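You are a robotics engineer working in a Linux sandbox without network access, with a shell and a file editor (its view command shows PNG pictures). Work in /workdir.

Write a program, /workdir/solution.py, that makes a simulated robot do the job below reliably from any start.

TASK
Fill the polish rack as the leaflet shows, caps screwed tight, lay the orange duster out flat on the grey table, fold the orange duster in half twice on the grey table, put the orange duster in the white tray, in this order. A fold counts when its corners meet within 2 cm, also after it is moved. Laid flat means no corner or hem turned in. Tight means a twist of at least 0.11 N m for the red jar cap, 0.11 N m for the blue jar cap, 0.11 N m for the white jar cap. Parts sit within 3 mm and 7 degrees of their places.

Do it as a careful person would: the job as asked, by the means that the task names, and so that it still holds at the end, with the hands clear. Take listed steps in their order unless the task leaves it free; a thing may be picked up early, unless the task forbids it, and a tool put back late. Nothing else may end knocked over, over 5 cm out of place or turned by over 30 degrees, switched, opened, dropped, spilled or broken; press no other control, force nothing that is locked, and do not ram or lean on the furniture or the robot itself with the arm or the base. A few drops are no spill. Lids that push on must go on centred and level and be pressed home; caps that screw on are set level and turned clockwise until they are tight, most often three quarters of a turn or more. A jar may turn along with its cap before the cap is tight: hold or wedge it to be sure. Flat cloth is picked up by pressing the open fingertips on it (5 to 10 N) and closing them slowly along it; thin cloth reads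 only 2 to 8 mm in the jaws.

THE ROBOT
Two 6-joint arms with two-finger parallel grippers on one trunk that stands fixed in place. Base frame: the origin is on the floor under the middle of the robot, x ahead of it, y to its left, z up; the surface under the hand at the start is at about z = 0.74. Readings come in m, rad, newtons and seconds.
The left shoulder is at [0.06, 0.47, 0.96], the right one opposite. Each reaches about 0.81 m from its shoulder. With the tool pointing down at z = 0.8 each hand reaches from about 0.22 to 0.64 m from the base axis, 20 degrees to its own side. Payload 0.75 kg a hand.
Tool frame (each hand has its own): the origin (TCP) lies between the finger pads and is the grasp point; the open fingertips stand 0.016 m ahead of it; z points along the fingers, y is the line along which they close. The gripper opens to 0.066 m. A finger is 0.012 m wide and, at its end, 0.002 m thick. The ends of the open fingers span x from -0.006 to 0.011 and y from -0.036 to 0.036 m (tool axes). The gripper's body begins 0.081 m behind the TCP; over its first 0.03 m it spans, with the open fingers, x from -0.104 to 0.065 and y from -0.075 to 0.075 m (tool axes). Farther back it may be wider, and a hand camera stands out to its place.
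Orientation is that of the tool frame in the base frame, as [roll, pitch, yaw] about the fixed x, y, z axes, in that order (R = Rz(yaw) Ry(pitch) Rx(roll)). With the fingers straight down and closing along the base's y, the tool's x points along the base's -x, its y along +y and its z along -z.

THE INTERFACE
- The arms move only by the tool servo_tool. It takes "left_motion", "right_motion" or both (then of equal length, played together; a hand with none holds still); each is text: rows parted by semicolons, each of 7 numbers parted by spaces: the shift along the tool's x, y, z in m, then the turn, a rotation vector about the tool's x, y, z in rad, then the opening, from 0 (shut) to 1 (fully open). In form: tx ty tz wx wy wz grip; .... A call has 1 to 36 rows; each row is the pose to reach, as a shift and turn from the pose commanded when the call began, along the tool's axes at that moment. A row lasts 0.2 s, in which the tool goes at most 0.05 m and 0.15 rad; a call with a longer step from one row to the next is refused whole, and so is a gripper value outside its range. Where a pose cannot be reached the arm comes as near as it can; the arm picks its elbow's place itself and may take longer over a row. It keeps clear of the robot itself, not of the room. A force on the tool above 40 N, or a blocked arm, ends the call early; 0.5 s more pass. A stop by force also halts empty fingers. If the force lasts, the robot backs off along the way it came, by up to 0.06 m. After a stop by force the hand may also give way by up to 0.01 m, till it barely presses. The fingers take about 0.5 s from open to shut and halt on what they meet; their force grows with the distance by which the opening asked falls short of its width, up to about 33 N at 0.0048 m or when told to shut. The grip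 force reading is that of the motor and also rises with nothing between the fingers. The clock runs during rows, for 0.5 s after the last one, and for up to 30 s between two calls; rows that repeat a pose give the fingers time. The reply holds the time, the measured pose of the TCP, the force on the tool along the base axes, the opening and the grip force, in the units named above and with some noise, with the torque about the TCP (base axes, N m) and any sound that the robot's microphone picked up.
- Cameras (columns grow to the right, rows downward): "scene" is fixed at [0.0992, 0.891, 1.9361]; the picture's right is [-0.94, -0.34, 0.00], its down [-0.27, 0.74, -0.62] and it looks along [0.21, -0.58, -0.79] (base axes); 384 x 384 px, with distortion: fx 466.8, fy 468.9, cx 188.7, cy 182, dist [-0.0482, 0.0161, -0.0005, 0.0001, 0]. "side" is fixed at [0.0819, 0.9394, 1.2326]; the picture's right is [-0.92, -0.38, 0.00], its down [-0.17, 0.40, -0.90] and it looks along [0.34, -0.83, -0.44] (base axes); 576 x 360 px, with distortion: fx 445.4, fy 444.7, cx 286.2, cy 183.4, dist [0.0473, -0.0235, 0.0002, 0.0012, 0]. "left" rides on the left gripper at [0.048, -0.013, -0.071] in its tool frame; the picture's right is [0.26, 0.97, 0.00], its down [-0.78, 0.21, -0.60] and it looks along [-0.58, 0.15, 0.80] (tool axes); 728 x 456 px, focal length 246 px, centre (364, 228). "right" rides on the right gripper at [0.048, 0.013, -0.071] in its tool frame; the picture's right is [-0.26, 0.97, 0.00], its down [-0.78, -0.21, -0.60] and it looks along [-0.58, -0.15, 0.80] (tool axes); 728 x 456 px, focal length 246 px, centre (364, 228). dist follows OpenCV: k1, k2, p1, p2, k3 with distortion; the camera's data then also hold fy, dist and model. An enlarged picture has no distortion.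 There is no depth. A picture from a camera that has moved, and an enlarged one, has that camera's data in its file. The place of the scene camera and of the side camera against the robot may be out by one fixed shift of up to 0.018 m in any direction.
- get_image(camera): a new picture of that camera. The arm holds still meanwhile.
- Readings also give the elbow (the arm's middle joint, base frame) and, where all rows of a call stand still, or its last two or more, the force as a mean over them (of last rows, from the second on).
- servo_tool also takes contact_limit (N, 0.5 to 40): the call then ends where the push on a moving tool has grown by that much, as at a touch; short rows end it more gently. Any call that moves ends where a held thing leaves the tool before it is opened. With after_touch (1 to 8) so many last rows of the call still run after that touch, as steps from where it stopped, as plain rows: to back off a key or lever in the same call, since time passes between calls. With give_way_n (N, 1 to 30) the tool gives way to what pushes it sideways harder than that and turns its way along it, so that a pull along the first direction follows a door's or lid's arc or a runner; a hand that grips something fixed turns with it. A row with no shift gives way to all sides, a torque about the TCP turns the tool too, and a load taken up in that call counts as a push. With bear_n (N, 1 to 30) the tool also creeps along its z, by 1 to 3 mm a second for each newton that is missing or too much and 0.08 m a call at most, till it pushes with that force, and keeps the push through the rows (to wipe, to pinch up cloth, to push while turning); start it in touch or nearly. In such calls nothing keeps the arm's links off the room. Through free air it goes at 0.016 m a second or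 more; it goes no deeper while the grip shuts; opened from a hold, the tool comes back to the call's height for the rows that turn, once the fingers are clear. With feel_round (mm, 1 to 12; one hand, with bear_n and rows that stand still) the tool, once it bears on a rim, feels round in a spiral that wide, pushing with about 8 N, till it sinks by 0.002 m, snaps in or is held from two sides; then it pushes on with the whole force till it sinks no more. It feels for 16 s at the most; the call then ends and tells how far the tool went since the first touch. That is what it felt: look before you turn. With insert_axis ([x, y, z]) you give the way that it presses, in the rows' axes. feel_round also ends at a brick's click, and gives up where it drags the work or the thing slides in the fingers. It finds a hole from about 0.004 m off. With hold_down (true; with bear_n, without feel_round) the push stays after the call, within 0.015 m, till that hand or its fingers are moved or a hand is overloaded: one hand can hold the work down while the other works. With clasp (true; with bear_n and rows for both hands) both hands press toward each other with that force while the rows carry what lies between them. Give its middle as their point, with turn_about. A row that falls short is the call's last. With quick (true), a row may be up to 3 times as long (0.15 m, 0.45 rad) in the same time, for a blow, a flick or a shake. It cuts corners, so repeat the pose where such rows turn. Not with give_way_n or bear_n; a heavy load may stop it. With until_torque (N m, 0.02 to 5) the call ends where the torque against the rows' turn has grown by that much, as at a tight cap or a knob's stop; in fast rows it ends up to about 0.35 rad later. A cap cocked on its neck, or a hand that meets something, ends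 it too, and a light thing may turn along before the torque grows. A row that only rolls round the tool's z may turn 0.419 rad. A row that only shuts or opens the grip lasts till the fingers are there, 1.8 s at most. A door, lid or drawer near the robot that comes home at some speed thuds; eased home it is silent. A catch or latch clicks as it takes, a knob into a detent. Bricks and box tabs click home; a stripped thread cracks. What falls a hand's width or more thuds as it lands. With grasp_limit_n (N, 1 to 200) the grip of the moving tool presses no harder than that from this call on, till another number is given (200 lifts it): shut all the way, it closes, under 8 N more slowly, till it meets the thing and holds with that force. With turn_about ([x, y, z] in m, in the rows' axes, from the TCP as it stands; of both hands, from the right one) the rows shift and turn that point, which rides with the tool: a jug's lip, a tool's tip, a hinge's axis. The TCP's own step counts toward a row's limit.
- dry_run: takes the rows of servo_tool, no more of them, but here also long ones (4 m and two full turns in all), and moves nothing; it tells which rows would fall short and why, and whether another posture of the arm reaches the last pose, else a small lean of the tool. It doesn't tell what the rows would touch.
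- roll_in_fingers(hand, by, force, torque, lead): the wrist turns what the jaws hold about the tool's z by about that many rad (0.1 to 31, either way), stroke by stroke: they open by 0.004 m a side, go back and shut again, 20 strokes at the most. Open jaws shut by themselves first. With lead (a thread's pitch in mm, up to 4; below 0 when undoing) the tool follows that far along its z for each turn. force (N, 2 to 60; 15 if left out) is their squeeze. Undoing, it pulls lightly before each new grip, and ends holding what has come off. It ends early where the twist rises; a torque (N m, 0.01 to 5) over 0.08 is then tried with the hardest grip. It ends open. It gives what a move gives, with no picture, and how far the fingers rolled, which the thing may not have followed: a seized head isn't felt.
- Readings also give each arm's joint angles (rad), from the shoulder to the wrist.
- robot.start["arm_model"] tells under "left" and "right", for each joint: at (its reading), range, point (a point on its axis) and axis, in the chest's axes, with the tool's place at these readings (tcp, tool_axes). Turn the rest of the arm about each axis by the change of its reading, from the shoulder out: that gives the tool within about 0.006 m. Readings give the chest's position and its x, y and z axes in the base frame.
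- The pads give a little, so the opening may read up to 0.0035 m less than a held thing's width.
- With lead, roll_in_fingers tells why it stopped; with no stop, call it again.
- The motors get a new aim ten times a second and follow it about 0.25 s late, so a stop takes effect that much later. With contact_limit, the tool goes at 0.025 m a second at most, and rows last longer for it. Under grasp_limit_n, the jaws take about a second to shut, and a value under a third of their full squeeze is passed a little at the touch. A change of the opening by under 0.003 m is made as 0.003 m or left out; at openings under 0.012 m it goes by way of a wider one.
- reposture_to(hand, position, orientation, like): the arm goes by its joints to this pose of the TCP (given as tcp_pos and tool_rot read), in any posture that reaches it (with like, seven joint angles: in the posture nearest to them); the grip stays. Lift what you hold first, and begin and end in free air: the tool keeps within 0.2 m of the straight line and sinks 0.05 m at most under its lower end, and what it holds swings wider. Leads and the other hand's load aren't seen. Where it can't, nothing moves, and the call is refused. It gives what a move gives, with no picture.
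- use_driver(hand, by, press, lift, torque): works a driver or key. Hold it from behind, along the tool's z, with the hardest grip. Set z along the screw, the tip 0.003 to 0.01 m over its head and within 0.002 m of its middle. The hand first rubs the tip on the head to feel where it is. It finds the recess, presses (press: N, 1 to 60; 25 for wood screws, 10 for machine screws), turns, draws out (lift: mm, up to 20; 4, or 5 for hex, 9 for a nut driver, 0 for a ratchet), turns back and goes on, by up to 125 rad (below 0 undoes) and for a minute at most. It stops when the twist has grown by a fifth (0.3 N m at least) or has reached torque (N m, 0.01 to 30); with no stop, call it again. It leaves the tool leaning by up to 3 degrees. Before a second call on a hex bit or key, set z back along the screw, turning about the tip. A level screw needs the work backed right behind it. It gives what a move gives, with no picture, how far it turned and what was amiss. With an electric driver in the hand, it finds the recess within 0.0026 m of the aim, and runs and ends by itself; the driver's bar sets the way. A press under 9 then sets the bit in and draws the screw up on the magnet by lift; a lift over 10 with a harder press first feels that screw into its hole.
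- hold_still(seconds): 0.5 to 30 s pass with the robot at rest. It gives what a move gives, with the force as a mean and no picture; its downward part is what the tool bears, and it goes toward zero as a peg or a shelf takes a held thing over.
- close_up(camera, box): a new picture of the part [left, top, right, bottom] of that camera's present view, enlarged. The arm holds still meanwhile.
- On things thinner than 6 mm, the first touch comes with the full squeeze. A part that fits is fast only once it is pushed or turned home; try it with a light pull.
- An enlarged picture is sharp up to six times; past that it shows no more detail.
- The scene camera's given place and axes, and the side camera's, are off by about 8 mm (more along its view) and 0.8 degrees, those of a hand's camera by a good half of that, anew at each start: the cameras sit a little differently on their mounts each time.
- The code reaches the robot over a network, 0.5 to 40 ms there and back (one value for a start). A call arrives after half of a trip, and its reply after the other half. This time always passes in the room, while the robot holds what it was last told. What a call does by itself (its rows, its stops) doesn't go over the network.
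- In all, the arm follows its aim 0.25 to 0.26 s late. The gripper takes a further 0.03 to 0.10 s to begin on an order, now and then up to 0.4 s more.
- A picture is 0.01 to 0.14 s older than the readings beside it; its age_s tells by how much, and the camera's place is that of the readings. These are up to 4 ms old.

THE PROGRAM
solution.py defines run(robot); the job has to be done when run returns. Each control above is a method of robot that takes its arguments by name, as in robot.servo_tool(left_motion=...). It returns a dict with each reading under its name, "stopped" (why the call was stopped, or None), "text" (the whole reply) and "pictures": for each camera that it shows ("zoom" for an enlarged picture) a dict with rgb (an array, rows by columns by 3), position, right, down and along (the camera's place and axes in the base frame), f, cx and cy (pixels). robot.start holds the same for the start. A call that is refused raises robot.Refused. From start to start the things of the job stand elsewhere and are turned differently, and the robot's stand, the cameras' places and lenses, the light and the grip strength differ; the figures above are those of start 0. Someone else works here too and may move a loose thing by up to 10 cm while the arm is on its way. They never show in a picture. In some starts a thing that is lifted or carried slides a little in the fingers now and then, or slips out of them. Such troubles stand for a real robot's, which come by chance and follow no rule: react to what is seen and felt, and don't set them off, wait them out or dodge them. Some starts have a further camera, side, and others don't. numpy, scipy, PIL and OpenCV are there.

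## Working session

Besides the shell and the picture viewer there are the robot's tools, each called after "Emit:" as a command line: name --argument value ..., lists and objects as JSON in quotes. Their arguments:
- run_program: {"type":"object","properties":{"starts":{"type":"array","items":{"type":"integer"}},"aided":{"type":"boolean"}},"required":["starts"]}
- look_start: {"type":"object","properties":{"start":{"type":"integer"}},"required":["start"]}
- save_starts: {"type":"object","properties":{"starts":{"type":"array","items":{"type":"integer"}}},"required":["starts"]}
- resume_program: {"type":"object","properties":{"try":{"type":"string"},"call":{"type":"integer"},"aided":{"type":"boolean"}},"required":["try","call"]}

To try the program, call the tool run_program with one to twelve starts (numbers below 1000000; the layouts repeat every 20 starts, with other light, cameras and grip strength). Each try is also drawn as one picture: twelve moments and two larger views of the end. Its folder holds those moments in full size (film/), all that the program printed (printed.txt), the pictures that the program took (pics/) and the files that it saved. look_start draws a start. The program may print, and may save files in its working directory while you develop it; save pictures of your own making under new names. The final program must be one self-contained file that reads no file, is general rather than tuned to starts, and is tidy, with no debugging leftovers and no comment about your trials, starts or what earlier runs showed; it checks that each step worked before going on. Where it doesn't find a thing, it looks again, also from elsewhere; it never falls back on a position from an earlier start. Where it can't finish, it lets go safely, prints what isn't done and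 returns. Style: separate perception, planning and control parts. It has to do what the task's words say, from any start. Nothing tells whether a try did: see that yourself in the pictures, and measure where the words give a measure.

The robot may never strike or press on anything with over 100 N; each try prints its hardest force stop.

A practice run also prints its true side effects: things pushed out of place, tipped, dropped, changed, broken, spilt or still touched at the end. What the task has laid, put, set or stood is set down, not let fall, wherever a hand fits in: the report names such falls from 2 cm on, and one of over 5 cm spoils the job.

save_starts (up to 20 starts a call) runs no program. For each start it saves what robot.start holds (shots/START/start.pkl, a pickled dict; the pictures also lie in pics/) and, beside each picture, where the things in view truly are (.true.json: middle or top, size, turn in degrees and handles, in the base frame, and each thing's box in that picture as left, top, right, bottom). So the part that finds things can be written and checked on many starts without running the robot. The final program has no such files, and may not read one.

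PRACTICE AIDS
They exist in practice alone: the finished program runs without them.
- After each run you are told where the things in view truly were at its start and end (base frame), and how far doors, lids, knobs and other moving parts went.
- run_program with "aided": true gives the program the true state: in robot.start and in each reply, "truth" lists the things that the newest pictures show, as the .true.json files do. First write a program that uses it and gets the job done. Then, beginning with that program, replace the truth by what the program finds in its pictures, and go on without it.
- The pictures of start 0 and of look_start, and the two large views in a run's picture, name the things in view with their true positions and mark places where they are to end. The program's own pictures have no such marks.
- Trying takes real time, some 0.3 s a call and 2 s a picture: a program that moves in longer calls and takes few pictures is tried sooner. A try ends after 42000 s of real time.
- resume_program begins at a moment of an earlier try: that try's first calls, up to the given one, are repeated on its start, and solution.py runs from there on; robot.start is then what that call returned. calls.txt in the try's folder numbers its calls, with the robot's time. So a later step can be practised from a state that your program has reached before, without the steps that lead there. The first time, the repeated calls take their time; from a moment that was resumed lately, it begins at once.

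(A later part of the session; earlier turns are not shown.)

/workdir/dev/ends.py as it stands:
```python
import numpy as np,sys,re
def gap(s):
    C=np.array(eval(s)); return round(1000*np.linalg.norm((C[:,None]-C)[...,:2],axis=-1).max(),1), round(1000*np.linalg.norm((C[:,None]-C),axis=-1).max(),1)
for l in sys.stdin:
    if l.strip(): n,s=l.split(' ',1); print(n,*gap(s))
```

Emit:
run_program --starts '[652,653,654,655,656,657,658,659,660,661,662,663]'

```text
start 652: the program ran to its end; ended at 922 s after 549 calls; force stops 0; side effects: none; picture: runs/127_start652/film.png
truly, at the start (base frame, m): coarse compound jar middle [0.435, 0.298, 0.773], turned -90.0 degrees; fine compound jar middle [0.435, 0.236, 0.773], turned -90.0 degrees; finish compound jar middle [0.308, 0.334, 0.77], turned 165.0 degrees; rough sanding block middle [0.4, 0.143, 0.774], turned -90.0 degrees; smooth sanding block middle [0.317, 0.408, 0.768], turned -57.0 degrees; red jar cap middle [0.365, 0.236, 0.753], turned 90.0 degrees; blue jar cap middle [0.379, 0.411, 0.751], turned -79.0 degrees; white jar cap middle [0.365, 0.298, 0.753], turned 90.0 degrees; orange duster middle [0.384, -0.404, 0.764], its own corners [[0.398, -0.385, 0.747], [0.457, -0.465, 0.75], [0.434, -0.369, 0.789], [0.293, -0.292, 0.782]], 31% lying open; grey table top [0.598, -0.055, 0.74], turned -90.0 degrees; linen tray top [0.657, -0.419, 0.744], turned -97.0 degrees; hard rubber board middle [0.46, 0.255, 0.743], turned -90.0 degrees; beech polish rack middle [0.53, 0.255, 0.759], turned -90.0 degrees; blue dish middle [0.412, -0.41, 0.755], turned -91.0 degrees
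truly, at the end (base frame, m): coarse compound jar middle [0.537, 0.351, 0.783], turned -93.0 degrees; fine compound jar middle [0.536, 0.291, 0.783], turned -93.0 degrees; finish compound jar middle [0.536, 0.231, 0.783], turned 178.0 degrees; rough sanding block middle [0.535, 0.183, 0.784], turned -90.0 degrees; smooth sanding block middle [0.535, 0.143, 0.784], turned -91.0 degrees; red jar cap middle [0.537, 0.351, 0.806], turned -35.0 degrees; blue jar cap middle [0.536, 0.291, 0.806], turned 39.0 degrees; white jar cap middle [0.536, 0.231, 0.806], turned -78.0 degrees; orange duster middle [0.663, -0.402, 0.756], its own corners [[0.605, -0.328, 0.752], [0.601, -0.325, 0.76], [0.617, -0.33, 0.766], [0.612, -0.333, 0.747]], 28% lying open; grey table top [0.598, -0.055, 0.74], turned -90.0 degrees; linen tray top [0.655, -0.401, 0.744], turned -94.0 degrees; blue dish middle [0.412, -0.41, 0.755], turned -91.0 degrees
The rack is filled and the folded duster is in the tray.

start 653: the program ran to its end; ended at 2103 s after 1070 calls; force stops 1, the hardest at 40 N; side effects: none; picture: runs/127_start653/film.png
truly, at the start (base frame, m): coarse compound jar middle [0.485, 0.348, 0.773], turned -90.0 degrees; fine compound jar middle [0.485, 0.286, 0.773], turned -90.0 degrees; finish compound jar middle [0.475, 0.443, 0.773], turned -74.0 degrees; rough sanding block middle [0.45, 0.193, 0.774], turned -90.0 degrees; smooth sanding block middle [0.45, 0.239, 0.774], turned -90.0 degrees; red jar cap middle [0.415, 0.286, 0.753], turned 90.0 degrees; blue jar cap middle [0.382, 0.419, 0.753], turned -94.0 degrees; white jar cap middle [0.415, 0.348, 0.753], turned 90.0 degrees; orange duster middle [0.42, -0.316, 0.764], its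 own corners [[0.431, -0.296, 0.747], [0.499, -0.368, 0.75], [0.465, -0.276, 0.789], [0.316, -0.217, 0.782]], 32% lying open; grey table top [0.648, -0.005, 0.74], turned -90.0 degrees; linen tray top [0.7, -0.362, 0.744], turned -95.0 degrees; blue dish middle [0.448, -0.319, 0.755], turned -83.0 degrees; hard rubber board middle [0.51, 0.305, 0.743], turned -90.0 degrees; beech polish rack middle [0.58, 0.305, 0.759], turned -90.0 degrees
truly, at the end (base frame, m): coarse compound jar middle [0.589, 0.401, 0.783], turned -94.0 degrees; fine compound jar middle [0.587, 0.341, 0.783], turned -93.0 degrees; finish compound jar middle [0.585, 0.281, 0.783], turned 86.0 degrees; rough sanding block middle [0.585, 0.233, 0.784], turned -91.0 degrees; smooth sanding block middle [0.583, 0.192, 0.784], turned -92.0 degrees; red jar cap middle [0.589, 0.401, 0.806], turned -79.0 degrees; blue jar cap middle [0.587, 0.341, 0.806], turned 75.0 degrees; white jar cap middle [0.585, 0.281, 0.806], turned -101.0 degrees; orange duster middle [0.713, -0.37, 0.756], its own corners [[0.654, -0.294, 0.757], [0.66, -0.29, 0.752], [0.666, -0.293, 0.747], [0.668, -0.303, 0.768]], 27% lying open; grey table top [0.648, -0.005, 0.74], turned -90.0 degrees; linen tray top [0.702, -0.364, 0.744], turned -95.0 degrees; blue dish middle [0.45, -0.321, 0.755], turned -84.0 degrees
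Laying the duster out again, as its corners do not meet.
Laying the duster out again, as its corners do not meet.
Trying again, as the left hand has no good hold of the duster.
Laying the duster out again, as the right hand has no good hold of the duster.
Trying again, as the left hand has no good hold of the duster.
Trying again, as a move with the duster was cut short.
Trying again, as the left hand has no good hold of the duster.
The rack is filled and the folded duster is in the tray.

start 654: the program ran to its end; ended at 1472 s after 784 calls; force stops 0; side effects: none; picture: runs/127_start654/film.png
truly, at the start (base frame, m): coarse compound jar middle [0.435, 0.298, 0.773], turned -90.0 degrees; fine compound jar middle [0.435, 0.236, 0.773], turned -90.0 degrees; finish compound jar middle [0.375, 0.415, 0.77], turned -27.0 degrees; rough sanding block middle [0.4, 0.143, 0.774], turned -90.0 degrees; smooth sanding block middle [0.4, 0.189, 0.774], turned -90.0 degrees; red jar cap middle [0.365, 0.236, 0.753], turned 90.0 degrees; blue jar cap middle [0.316, 0.41, 0.751], turned 109.0 degrees; white jar cap middle [0.365, 0.298, 0.753], turned 90.0 degrees; orange duster middle [0.372, -0.37, 0.764], its own corners [[0.384, -0.35, 0.747], [0.448, -0.427, 0.75], [0.42, -0.332, 0.789], [0.274, -0.264, 0.782]], 32% lying open; grey table top [0.598, -0.055, 0.74], turned -90.0 degrees; linen tray top [0.648, -0.439, 0.744], turned -82.0 degrees; hard rubber board middle [0.46, 0.255, 0.743], turned -90.0 degrees; beech polish rack middle [0.53, 0.255, 0.759], turned -90.0 degrees; blue dish middle [0.4, -0.375, 0.755], turned -87.0 degrees
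truly, at the end (base frame, m): coarse compound jar middle [0.538, 0.35, 0.783], turned -93.0 degrees; fine compound jar middle [0.538, 0.291, 0.783], turned -93.0 degrees; finish compound jar middle [0.538, 0.231, 0.783], turned -92.0 degrees; rough sanding block middle [0.538, 0.182, 0.784], turned -90.0 degrees; smooth sanding block middle [0.538, 0.143, 0.784], turned -90.0 degrees; red jar cap middle [0.538, 0.35, 0.806], turned -63.0 degrees; blue jar cap middle [0.538, 0.291, 0.806], turned 166.0 degrees; white jar cap middle [0.538, 0.231, 0.806], turned -92.0 degrees; orange duster middle [0.65, -0.435, 0.755], its own corners [[0.572, -0.379, 0.752], [0.572, -0.384, 0.768], [0.589, -0.381, 0.767], [0.578, -0.378, 0.747]], 28% lying open; grey table top [0.598, -0.055, 0.74], turned -90.0 degrees; linen tray top [0.641, -0.438, 0.744], turned -81.0 degrees; blue dish middle [0.401, -0.374, 0.755], turned -87.0 degrees
Trying again, as the left hand has no good hold of the duster.
Trying again, as the left hand has no good hold of the duster.
Trying again, as the right hand has no good hold of the duster.
The rack is filled and the folded duster is in the tray.

start 655: the program ran to its end; ended at 980 s after 572 calls; force stops 0; side effects: none; picture: runs/127_start655/film.png
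truly, at the start (base frame, m): coarse compound jar middle [0.435, 0.298, 0.773], turned -90.0 degrees; fine compound jar middle [0.435, 0.236, 0.773], turned -90.0 degrees; finish compound jar middle [0.362, 0.421, 0.77], turned -20.0 degrees; rough sanding block middle [0.4, 0.143, 0.774], turned -90.0 degrees; smooth sanding block middle [0.4, 0.189, 0.774], turned -90.0 degrees; red jar cap middle [0.365, 0.236, 0.753], turned 90.0 degrees; blue jar cap middle [0.317, 0.35, 0.751], turned -76.0 degrees; white jar cap middle [0.365, 0.298, 0.753], turned 90.0 degrees; orange duster middle [0.369, -0.401, 0.764], its own corners [[0.383, -0.384, 0.747], [0.437, -0.467, 0.75], [0.42, -0.37, 0.789], [0.285, -0.284, 0.782]], 31% lying open; grey table top [0.598, -0.055, 0.74], turned -90.0 degrees; linen tray top [0.653, -0.422, 0.744], turned -98.0 degrees; hard rubber board middle [0.46, 0.255, 0.743], turned -90.0 degrees; blue dish middle [0.396, -0.41, 0.755], turned -94.0 degrees; beech polish rack middle [0.53, 0.255, 0.759], turned -90.0 degrees; white tray middle [0.653, -0.422, 0.752], turned -98.0 degrees
truly, at the end (base frame, m): coarse compound jar middle [0.533, 0.351, 0.783], turned -92.0 degrees; fine compound jar middle [0.534, 0.292, 0.783], turned -91.0 degrees; finish compound jar middle [0.534, 0.231, 0.783], turned -91.0 degrees; rough sanding block middle [0.535, 0.183, 0.784], turned -89.0 degrees; smooth sanding block middle [0.536, 0.143, 0.784], turned -90.0 degrees; red jar cap middle [0.533, 0.351, 0.806], turned -63.0 degrees; blue jar cap middle [0.534, 0.292, 0.806], turned 104.0 degrees; white jar cap middle [0.534, 0.231, 0.806], turned -75.0 degrees; orange duster middle [0.678, -0.422, 0.755], its own corners [[0.625, -0.342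, 0.753], [0.625, -0.346, 0.77], [0.642, -0.345, 0.767], [0.631, -0.345, 0.747]], 27% lying open; grey table top [0.598, -0.055, 0.74], turned -90.0 degrees; linen tray top [0.658, -0.424, 0.744], turned -98.0 degrees; blue dish middle [0.396, -0.41, 0.755], turned -94.0 degrees
The rack is filled and the folded duster is in the tray.

start 656: the program ran to its end; ended at 1515 s after 797 calls; force stops 0; side effects: none; picture: runs/127_start656/film.png
truly, at the start (base frame, m): coarse compound jar middle [0.435, 0.398, 0.773], turned -90.0 degrees; fine compound jar middle [0.435, 0.336, 0.773], turned -90.0 degrees; finish compound jar middle [0.435, 0.46, 0.773], turned -90.0 degrees; rough sanding block middle [0.4, 0.243, 0.774], turned -90.0 degrees; smooth sanding block middle [0.4, 0.289, 0.774], turned -90.0 degrees; red jar cap middle [0.365, 0.336, 0.753], turned 90.0 degrees; blue jar cap middle [0.371, 0.494, 0.753], turned 118.0 degrees; white jar cap middle [0.345, 0.422, 0.753], turned 76.0 degrees; orange duster middle [0.375, -0.292, 0.764], its own corners [[0.389, -0.274, 0.747], [0.447, -0.354, 0.75], [0.425, -0.258, 0.789], [0.285, -0.18, 0.782]], 31% lying open; grey table top [0.598, 0.045, 0.74], turned -90.0 degrees; linen tray top [0.646, -0.308, 0.744], turned -88.0 degrees; blue dish middle [0.402, -0.299, 0.755], turned -91.0 degrees; hard rubber board middle [0.46, 0.355, 0.743], turned -90.0 degrees; beech polish rack middle [0.53, 0.355, 0.759], turned -90.0 degrees; white tray middle [0.646, -0.308, 0.752], turned -88.0 degrees
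truly, at the end (base frame, m): coarse compound jar middle [0.536, 0.451, 0.783], turned -93.0 degrees; fine compound jar middle [0.535, 0.391, 0.783], turned -93.0 degrees; finish compound jar middle [0.535, 0.331, 0.783], turned 177.0 degrees; rough sanding block middle [0.534, 0.283, 0.784], turned -91.0 degrees; smooth sanding block middle [0.533, 0.242, 0.784], turned -91.0 degrees; red jar cap middle [0.536, 0.451, 0.806], turned -77.0 degrees; blue jar cap middle [0.535, 0.391, 0.806], turned -79.0 degrees; white jar cap middle [0.535, 0.331, 0.806], turned -106.0 degrees; orange duster middle [0.655, -0.307, 0.756], its own corners [[0.586, -0.246, 0.752], [0.58, -0.244, 0.763], [0.597, -0.244, 0.772], [0.592, -0.247, 0.747]], 28% lying open; grey table top [0.598, 0.045, 0.74], turned -90.0 degrees; linen tray top [0.648, -0.307, 0.744], turned -88.0 degrees; hard rubber board middle [0.46, 0.355, 0.743], turned -90.0 degrees; blue dish middle [0.409, -0.283, 0.755], turned -91.0 degrees; beech polish rack middle [0.53, 0.355, 0.759], turned -91.0 degrees
Laying the duster out again, as its corners came apart on the way into the tray.
The rack is filled and the folded duster is in the tray.

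start 657: the program ran to its end; ended at 950 s after 569 calls; force stops 0; side effects: none; picture: runs/127_start657/film.png
truly, at the start (base frame, m): coarse compound jar middle [0.435, 0.298, 0.773], turned -90.0 degrees; fine compound jar middle [0.435, 0.236, 0.773], turned -90.0 degrees; finish compound jar middle [0.43, 0.389, 0.773], turned 95.0 degrees; rough sanding block middle [0.4, 0.143, 0.774], turned -90.0 degrees; smooth sanding block middle [0.4, 0.189, 0.774], turned -90.0 degrees; red jar cap middle [0.365, 0.236, 0.753], turned 90.0 degrees; blue jar cap middle [0.315, 0.414, 0.747], turned 138.0 degrees; white jar cap middle [0.351, 0.34, 0.753], turned -15.0 degrees; orange duster middle [0.357, -0.366, 0.764], its own corners [[0.37, -0.347, 0.747], [0.433, -0.423, 0.75], [0.405, -0.328, 0.789], [0.259, -0.261, 0.782]], 31% lying open; grey table top [0.598, -0.055, 0.74], turned -90.0 degrees; linen tray top [0.638, -0.409, 0.744], turned -90.0 degrees; blue dish middle [0.385, -0.371, 0.755], turned -87.0 degrees; hard rubber board middle [0.46, 0.255, 0.743], turned -90.0 degrees; beech polish rack middle [0.53, 0.255, 0.759], turned -90.0 degrees; white tray middle [0.638, -0.409, 0.752], turned -90.0 degrees
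truly, at the end (base frame, m): coarse compound jar middle [0.535, 0.35, 0.783], turned -91.0 degrees; fine compound jar middle [0.536, 0.29, 0.783], turned -93.0 degrees; finish compound jar middle [0.536, 0.23, 0.783], turned 88.0 degrees; rough sanding block middle [0.535, 0.183, 0.784], turned -90.0 degrees; smooth sanding block middle [0.536, 0.142, 0.784], turned -90.0 degrees; red jar cap middle [0.535, 0.35, 0.806], turned -62.0 degrees; blue jar cap middle [0.536, 0.29, 0.806], turned -45.0 degrees; white jar cap middle [0.536, 0.23, 0.806], turned 164.0 degrees; orange duster middle [0.643, -0.41, 0.756], its own corners [[0.577, -0.343, 0.752], [0.577, -0.339, 0.765], [0.593, -0.344, 0.77], [0.585, -0.346, 0.747]], 28% lying open; grey table top [0.598, -0.055, 0.74], turned -90.0 degrees; linen tray top [0.639, -0.406, 0.744], turned -91.0 degrees; blue dish middle [0.387, -0.372, 0.755], turned -88.0 degrees
The rack is filled and the folded duster is in the tray.

start 658: the program ran to its end; ended at 1409 s after 766 calls; force stops 0; side effects: none; picture: runs/127_start658/film.png
truly, at the start (base frame, m): coarse compound jar middle [0.485, 0.348, 0.773], turned -90.0 degrees; fine compound jar middle [0.485, 0.286, 0.773], turned -90.0 degrees; finish compound jar middle [0.495, 0.43, 0.773], turned 155.0 degrees; rough sanding block middle [0.45, 0.193, 0.774], turned -90.0 degrees; smooth sanding block middle [0.45, 0.239, 0.774], turned -90.0 degrees; red jar cap middle [0.415, 0.286, 0.753], turned 90.0 degrees; blue jar cap middle [0.361, 0.345, 0.751], turned -148.0 degrees; white jar cap middle [0.415, 0.348, 0.753], turned 90.0 degrees; orange duster middle [0.432, -0.251, 0.764], its own corners [[0.448, -0.234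, 0.747], [0.498, -0.319, 0.75], [0.486, -0.222, 0.789], [0.353, -0.131, 0.782]], 31% lying open; grey table top [0.648, -0.005, 0.74], turned -90.0 degrees; linen tray top [0.71, -0.387, 0.744], turned -87.0 degrees; blue dish middle [0.459, -0.26, 0.755], turned -97.0 degrees; white tray middle [0.71, -0.387, 0.752], turned -87.0 degrees; hard rubber board middle [0.51, 0.305, 0.743], turned -90.0 degrees
truly, at the end (base frame, m): coarse compound jar middle [0.311, 0.12, 0.779], turned 24.0 degrees; fine compound jar middle [0.365, 0.144, 0.78], turned 23.0 degrees; finish compound jar middle [0.421, 0.169, 0.782], turned -157.0 degrees; rough sanding block middle [0.459, 0.197, 0.801], turned -90.0 degrees; smooth sanding block middle [0.429, 0.086, 0.749], turned -8.0 degrees; red jar cap middle [0.311, 0.119, 0.802], turned 40.0 degrees; blue jar cap middle [0.365, 0.143, 0.803], turned 61.0 degrees; white jar cap middle [0.421, 0.168, 0.805], turned 54.0 degrees; orange duster middle [0.432, -0.251, 0.764], its own corners [[0.448, -0.234, 0.747], [0.498, -0.319, 0.75], [0.486, -0.222, 0.789], [0.353, -0.131, 0.782]], 31% lying open; grey table top [0.648, -0.005, 0.74], turned -90.0 degrees; linen tray top [0.71, -0.387, 0.744], turned -87.0 degrees; hard rubber board middle [0.51, 0.305, 0.743], turned -90.0 degrees
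Trying again, as there is no way to take the white cap.
Trying again, as the rough block sits askew in the fingers.
Trying again, as the rough block was not found.
Trying again, as the rough block was not found.
Trying again, as the rough block was not found.
Trying again, as the rough block was not found.
Trying again, as the rough block was not found.
Stopping, as the rough block would not go into its place.
Not done: the rough block is not in the rack; the smooth block is not in the rack; the duster is not folded and put away.

start 659: the program ran to its end; ended at 3627 s after 1703 calls; force stops 0; side effects: none; picture: runs/127_start659/film.png
truly, at the start (base frame, m): coarse compound jar middle [0.435, 0.498, 0.773], turned -90.0 degrees; fine compound jar middle [0.435, 0.436, 0.773], turned -90.0 degrees; finish compound jar middle [0.426, 0.572, 0.773], turned 14.0 degrees; rough sanding block middle [0.4, 0.343, 0.774], turned -90.0 degrees; smooth sanding block middle [0.4, 0.389, 0.774], turned -90.0 degrees; red jar cap middle [0.365, 0.436, 0.753], turned 90.0 degrees; blue jar cap middle [0.345, 0.542, 0.753], turned -3.0 degrees; white jar cap middle [0.365, 0.498, 0.753], turned 90.0 degrees; orange duster middle [0.364, -0.126, 0.764], its own corners [[0.377, -0.107, 0.747], [0.439, -0.184, 0.75], [0.413, -0.089, 0.789], [0.269, -0.018, 0.782]], 32% lying open; grey table top [0.598, 0.145, 0.74], turned -90.0 degrees; linen tray top [0.625, -0.195, 0.744], turned -90.0 degrees; blue dish middle [0.392, -0.131, 0.755], turned -88.0 degrees; hard rubber board middle [0.46, 0.455, 0.743], turned -90.0 degrees; beech polish rack middle [0.53, 0.455, 0.759], turned -90.0 degrees; white tray middle [0.625, -0.195, 0.752],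 turned -90.0 degrees
truly, at the end (base frame, m): coarse compound jar middle [0.534, 0.551, 0.783], turned -3.0 degrees; fine compound jar middle [0.534, 0.491, 0.783], turned -93.0 degrees; finish compound jar middle [0.534, 0.431, 0.783], turned -92.0 degrees; rough sanding block middle [0.533, 0.382, 0.784], turned -91.0 degrees; smooth sanding block middle [0.533, 0.343, 0.784], turned -90.0 degrees; red jar cap middle [0.534, 0.551, 0.806], turned -78.0 degrees; blue jar cap middle [0.534, 0.491, 0.806], turned -157.0 degrees; white jar cap middle [0.534, 0.431, 0.806], turned -108.0 degrees; orange duster middle [0.646, -0.204, 0.756], its own corners [[0.601, -0.128, 0.767], [0.597, -0.129, 0.747], [0.592, -0.131, 0.752], [0.587, -0.13, 0.765]], 27% lying open; grey table top [0.598, 0.145, 0.74], turned -90.0 degrees; linen tray top [0.631, -0.197, 0.744], turned -91.0 degrees; hard rubber board middle [0.46, 0.455, 0.743], turned -90.0 degrees; beech polish rack middle [0.529, 0.455, 0.759], turned -90.0 degrees
Trying again, as the left hand has no good hold of the duster.
Laying the duster out again, as its corners do not meet.
Trying again, as the left hand has no good hold of the duster.
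Laying the duster out again, as its corners do not meet.
Laying the duster out again, as its corners do not meet.
Trying again, as the right hand has no good hold of the duster.
Trying again, as the left hand has no good hold of the duster.
Trying again, as the left hand has no good hold of the duster.
Trying again, as the left hand has no good hold of the duster.
Trying again, as the left hand has no good hold of the duster.
Laying the duster out again, as its corners do not meet.
Trying again, as the left hand has no good hold of the duster.
Laying the duster out again, as its corners do not meet.
Trying again, as the right hand has no good hold of the duster.
Trying again, as the left hand has no good hold of the duster.
Trying again, as the right hand has no good hold of the duster.
The rack is filled and the folded duster is in the tray.

start 660: the program ran to its end; ended at 3968 s after 1857 calls; force stops 0; side effects: none; picture: runs/127_start660/film.png
truly, at the start (base frame, m): coarse compound jar middle [0.435, 0.398, 0.773], turned -90.0 degrees; fine compound jar middle [0.435, 0.336, 0.773], turned -90.0 degrees; finish compound jar middle [0.435, 0.46, 0.773], turned -90.0 degrees; rough sanding block middle [0.4, 0.243, 0.774], turned -90.0 degrees; smooth sanding block middle [0.4, 0.289, 0.774], turned -90.0 degrees; red jar cap middle [0.365, 0.336, 0.753], turned 90.0 degrees; blue jar cap middle [0.318, 0.485, 0.752], turned -142.0 degrees; white jar cap middle [0.365, 0.398, 0.753], turned 90.0 degrees; orange duster middle [0.37, -0.2, 0.764], its own corners [[0.382, -0.18, 0.747], [0.447, -0.255, 0.75], [0.416, -0.161, 0.789], [0.269, -0.097, 0.782]], 31% lying open; grey table top [0.598, 0.045, 0.74], turned -90.0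 degrees; linen tray top [0.657, -0.304, 0.744], turned -96.0 degrees; blue dish middle [0.398, -0.204, 0.755], turned -86.0 degrees; hard rubber board middle [0.46, 0.355, 0.743], turned -90.0 degrees; beech polish rack middle [0.53, 0.355, 0.759], turned -90.0 degrees; white tray middle [0.657, -0.304, 0.752], turned -96.0 degrees
truly, at the end (base frame, m): coarse compound jar middle [0.546, 0.445, 0.783], turned -76.0 degrees; fine compound jar middle [0.564, 0.388, 0.783], turned -75.0 degrees; finish compound jar middle [0.581, 0.33, 0.783], turned -166.0 degrees; rough sanding block middle [0.596, 0.284, 0.784], turned -73.0 degrees; smooth sanding block middle [0.606, 0.246, 0.784], turned -73.0 degrees; red jar cap middle [0.547, 0.445, 0.806], turned -61.0 degrees; blue jar cap middle [0.564, 0.388, 0.806], turned 40.0 degrees; white jar cap middle [0.581, 0.33, 0.806], turned -91.0 degrees; orange duster middle [0.662, -0.313, 0.756], its own corners [[0.607, -0.252, 0.766], [0.609, -0.247, 0.747], [0.599, -0.241, 0.753], [0.596, -0.244, 0.766]], 28% lying open; grey table top [0.598, 0.045, 0.74], turned -90.0 degrees; linen tray top [0.66, -0.304, 0.744], turned -96.0 degrees; hard rubber board middle [0.46, 0.355, 0.743], turned -90.0 degrees
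Trying again, as the finish jar is not between the fingers.
Trying again, as the rough block sits askew in the fingers.
Trying again, as the left hand has no good hold of the duster.
Trying again, as the left hand has no good hold of the duster.
Laying the duster out again, as its corners do not meet.
Trying again, as the right hand has no good hold of the duster.
Laying the duster out again, as its corners do not meet.
Laying the duster out again, as its corners do not meet.
Laying the duster out again, as its corners came apart on the way into the tray.
Trying again, as the right hand has no good hold of the duster.
Laying the duster out again, as its corners do not meet.
Trying again, as the right hand has no good hold of the duster.
Trying again, as the left hand has no good hold of the duster.
The rack is filled and the folded duster is in the tray.

start 661: the program ran to its end; ended at 2147 s after 1116 calls; force stops 0; side effects: none; picture: runs/127_start661/film.png
truly, at the start (base frame, m): coarse compound jar middle [0.435, 0.398, 0.773], turned -90.0 degrees; fine compound jar middle [0.435, 0.336, 0.773], turned -90.0 degrees; finish compound jar middle [0.373, 0.519, 0.769], turned 89.0 degrees; rough sanding block middle [0.4, 0.243, 0.774], turned -90.0 degrees; smooth sanding block middle [0.4, 0.289, 0.774], turned -90.0 degrees; red jar cap middle [0.365, 0.336, 0.753], turned 90.0 degrees; blue jar cap middle [0.452, 0.461, 0.753], turned -164.0 degrees; white jar cap middle [0.365, 0.398, 0.753], turned 90.0 degrees; orange duster middle [0.371, -0.273, 0.764], its own corners [[0.386, -0.255, 0.747], [0.439, -0.339, 0.75], [0.423, -0.242, 0.789], [0.288, -0.155, 0.782]], 31% lying open; grey table top [0.598, 0.045,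 0.74], turned -90.0 degrees; linen tray top [0.649, -0.305, 0.744], turned -82.0 degrees; blue dish middle [0.398, -0.281, 0.755], turned -95.0 degrees; hard rubber board middle [0.46, 0.355, 0.743], turned -90.0 degrees; beech polish rack middle [0.53, 0.355, 0.759], turned -90.0 degrees
truly, at the end (base frame, m): coarse compound jar middle [0.535, 0.451, 0.783], turned -93.0 degrees; fine compound jar middle [0.535, 0.391, 0.783], turned -92.0 degrees; finish compound jar middle [0.535, 0.331, 0.783], turned -2.0 degrees; rough sanding block middle [0.535, 0.283, 0.784], turned -90.0 degrees; smooth sanding block middle [0.535, 0.242, 0.784], turned -90.0 degrees; red jar cap middle [0.535, 0.451, 0.806], turned -88.0 degrees; blue jar cap middle [0.535, 0.391, 0.806], turned 1.0 degrees; white jar cap middle [0.535, 0.331, 0.806], turned -81.0 degrees; orange duster middle [0.657, -0.318, 0.756], its own corners [[0.593, -0.266, 0.77], [0.578, -0.261, 0.768], [0.58, -0.26, 0.753], [0.59, -0.263, 0.747]], 28% lying open; grey table top [0.598, 0.045, 0.74], turned -90.0 degrees; linen tray top [0.65, -0.307, 0.744], turned -82.0 degrees; hard rubber board middle [0.46, 0.355, 0.743], turned -90.0 degrees; beech polish rack middle [0.53, 0.355, 0.759], turned -90.0 degrees; blue dish middle [0.402, -0.282, 0.755], turned -95.0 degrees
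Trying again, as the blue cap is not between the fingers.
Trying again, as the right hand has no good hold of the duster.
Laying the duster out again, as its corners do not meet.
Laying the duster out again, as its corners do not meet.
Trying again, as the left hand has no good hold of the duster.
Laying the duster out again, as its corners do not meet.
Trying again, as the left hand has no good hold of the duster.
The rack is filled and the folded duster is in the tray.

start 662: the program ran to its end; ended at 1342 s after 746 calls; force stops 0; side effects: none; picture: runs/127_start662/film.png
truly, at the start (base frame, m): coarse compound jar middle [0.485, 0.348, 0.773], turned -90.0 degrees; fine compound jar middle [0.485, 0.286, 0.773], turned -90.0 degrees; finish compound jar middle [0.445, 0.443, 0.773], turned -45.0 degrees; rough sanding block middle [0.45, 0.193, 0.774], turned -90.0 degrees; smooth sanding block middle [0.45, 0.239, 0.774], turned -90.0 degrees; red jar cap middle [0.415, 0.286, 0.753], turned 90.0 degrees; blue jar cap middle [0.362, 0.444, 0.751], turned -52.0 degrees; white jar cap middle [0.415, 0.348, 0.753], turned 90.0 degrees; orange duster middle [0.409, -0.369, 0.764], its own corners [[0.42, -0.349, 0.747], [0.489, -0.419, 0.75], [0.453, -0.327, 0.789], [0.303, -0.271, 0.782]], 31% lying open; grey table top [0.648, -0.005, 0.74], turned -90.0 degrees; linen tray top [0.695, -0.39, 0.744], turned -89.0 degrees; blue dish middle [0.437, -0.372, 0.755], turned -82.0 degrees; hard rubber board middle [0.51, 0.305, 0.743], turned -90.0 degrees; beech polish rack middle [0.58, 0.305, 0.759], turned -90.0 degrees
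truly, at the end (base frame, m): coarse compound jar middle [0.586, 0.401, 0.783], turned -92.0 degrees; fine compound jar middle [0.585, 0.341, 0.783], turned -93.0 degrees; finish compound jar middle [0.585, 0.281, 0.783], turned -93.0 degrees; rough sanding block middle [0.585, 0.233, 0.784], turned -91.0 degrees; smooth sanding block middle [0.584, 0.193, 0.784], turned -90.0 degrees; red jar cap middle [0.586, 0.401, 0.806], turned -77.0 degrees; blue jar cap middle [0.585, 0.341, 0.806], turned 140.0 degrees; white jar cap middle [0.585, 0.281, 0.806], turned -94.0 degrees; orange duster middle [0.709, -0.399, 0.757], its own corners [[0.647, -0.326, 0.758], [0.65, -0.328, 0.751], [0.657, -0.325, 0.747], [0.666, -0.326, 0.767]], 26% lying open; grey table top [0.648, -0.005, 0.74], turned -90.0 degrees; linen tray top [0.698, -0.393, 0.744], turned -89.0 degrees; blue dish middle [0.436, -0.378, 0.755], turned -83.0 degrees
Trying again, as the left hand has no good hold of the duster.
Trying again, as the right hand has no good hold of the duster.
Laying the duster out again, as its corners do not meet.
The rack is filled and the folded duster is in the tray.

start 663: the program ran to its end; ended at 2647 s after 1284 calls; force stops 0; side effects: none; picture: runs/127_start663/film.png
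truly, at the start (base frame, m): coarse compound jar middle [0.485, 0.348, 0.773], turned -90.0 degrees; fine compound jar middle [0.485, 0.286, 0.773], turned -90.0 degrees; finish compound jar middle [0.487, 0.426, 0.773], turned 33.0 degrees; rough sanding block middle [0.45, 0.193, 0.774], turned -90.0 degrees; smooth sanding block middle [0.45, 0.239, 0.774], turned -90.0 degrees; red jar cap middle [0.415, 0.286, 0.753], turned 90.0 degrees; blue jar cap middle [0.396, 0.398, 0.753], turned -22.0 degrees; white jar cap middle [0.415, 0.348, 0.753], turned 90.0 degrees; orange duster middle [0.421, -0.36, 0.764], its own corners [[0.435, -0.342, 0.747], [0.493, -0.422, 0.75], [0.471, -0.326, 0.789], [0.331, -0.248, 0.782]], 32% lying open; grey table top [0.648, -0.005, 0.74], turned -90.0 degrees; linen tray top [0.684, -0.386, 0.744], turned -90.0 degrees; hard rubber board middle [0.51, 0.305, 0.743], turned -90.0 degrees; beech polish rack middle [0.58, 0.305, 0.759], turned -90.0 degrees
truly, at the end (base frame, m): coarse compound jar middle [0.587, 0.401, 0.783], turned -92.0 degrees; fine compound jar middle [0.587, 0.341, 0.783], turned -93.0 degrees; finish compound jar middle [0.586, 0.281, 0.783], turned -3.0 degrees; rough sanding block middle [0.586, 0.232, 0.784], turned -91.0 degrees; smooth sanding block middle [0.586, 0.192, 0.784], turned -90.0 degrees; red jar cap middle [0.587, 0.401, 0.806], turned -63.0 degrees; blue jar cap middle [0.587, 0.341, 0.806], turned -175.0 degrees; white jar cap middle [0.586, 0.281, 0.806], turned -95.0 degrees; orange duster middle [0.705, -0.401, 0.756], its own corners [[0.656, -0.331, 0.769], [0.651, -0.333, 0.747], [0.644, -0.328, 0.754], [0.64, -0.329, 0.758]], 28% lying open; grey table top [0.648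, -0.005, 0.74], turned -90.0 degrees; linen tray top [0.689, -0.385, 0.744], turned -91.0 degrees; blue dish middle [0.448, -0.367, 0.755], turned -91.0 degrees
Trying again, as the left hand has no good hold of the duster.
Trying again, as the right hand has no good hold of the duster.
Trying again, as the right hand has no good hold of the duster.
Trying again, as the left hand has no good hold of the duster.
Trying again, as the left hand has no good hold of the duster.
Trying again, as the left hand has no good hold of the duster.
Laying the duster out again, as its corners do not meet.
Trying again, as the left hand has no good hold of the duster.
Trying again, as the left hand has no good hold of the duster.
Laying the duster out again, as its corners do not meet.
Laying the duster out again, as its corners do not meet.
Trying again, as the right hand has no good hold of the duster.
Trying again, as the left hand has no good hold of the duster.
Trying again, as the right hand has no good hold of the duster.
Trying again, as the left hand has no good hold of the duster.
The rack is filled and the folded duster is in the tray.
```

```bash
cd /workdir && cmp solution.py dev/final_v127.py && echo same; python3 dev/ends.py <<'EOF'
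652 [[0.605, -0.328, 0.752], [0.601, -0.325, 0.76], [0.617, -0.33, 0.766], [0.612, -0.333, 0.747]]
653 [[0.654, -0.294, 0.757], [0.66, -0.29, 0.752], [0.666, -0.293, 0.747], [0.668, -0.303, 0.768]]
654 [[0.572, -0.379, 0.752], [0.572, -0.384, 0.768], [0.589, -0.381, 0.767], [0.578, -0.378, 0.747]]
655 [[0.625, -0.342, 0.753], [0.625, -0.346, 0.77], [0.642, -0.345, 0.767], [0.631, -0.345, 0.747]]
656 [[0.586, -0.246, 0.752], [0.58, -0.244, 0.763], [0.597, -0.244, 0.772], [0.592, -0.247, 0.747]]
657 [[0.577, -0.343, 0.752], [0.577, -0.339, 0.765], [0.593, -0.344, 0.77], [0.585, -0.346, 0.747]]
659 [[0.601, -0.128, 0.767], [0.597, -0.129, 0.747], [0.592, -0.131, 0.752], [0.587, -0.13, 0.765]]
660 [[0.607, -0.252, 0.766], [0.609, -0.247, 0.747], [0.599, -0.241, 0.753], [0.596, -0.244, 0.766]]
661 [[0.593, -0.266, 0.77], [0.578, -0.261, 0.768], [0.58, -0.26, 0.753], [0.59, -0.263, 0.747]]
662 [[0.647, -0.326, 0.758], [0.65, -0.328, 0.751], [0.657, -0.325, 0.747], [0.666, -0.326, 0.767]]
663 [[0.656, -0.331, 0.769], [0.651, -0.333, 0.747], [0.644, -0.328, 0.754], [0.64, -0.329, 0.758]]
EOF
ls runs/127_start658 runs/127_start658/film; ls runs/127_start658/pics | wc -l; ls runs/127_start658/pics | head -20; sed -n 1,6p runs/127_start658/calls.txt | cut -c1-200
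```

```text
same
652 16.8 19.9
653 16.6 23.3
654 17.3 23.0
655 17.3 23.8
656 17.0 25.7
657 16.8 24.4
659 14.1 20.6
660 13.6 23.2
661 15.8 24.3
662 19.0 22.7
663 16.1 22.6
runs/127_start658:
calls.txt
film
film.png
pics
printed.txt
solution.py

runs/127_start658/film:
00_0s.png
01_42s.png
02_98s.png
03_148s.png
04_224s.png
05_346s.png
06_475s.png
07_733s.png
08_859s.png
09_1006s.png
10_1246s.png
11_1409s.png
548
000_left.json
000_left.png
000_right.json
000_right.png
000_scene.json
000_scene.png
000_side.json
000_side.png
003_left.json
003_left.png
004_zoom.json
004_zoom.png
007_zoom.json
007_zoom.png
010_zoom.json
010_zoom.png
012_zoom.json
012_zoom.png
015_zoom.json
015_zoom.png
1 2.4 s servo_tool
2 4.7 s servo_tool
3 4.7 s get_image
4 6.1 s close_up
5 10.0 s servo_tool
6 10.0 s close_up
```

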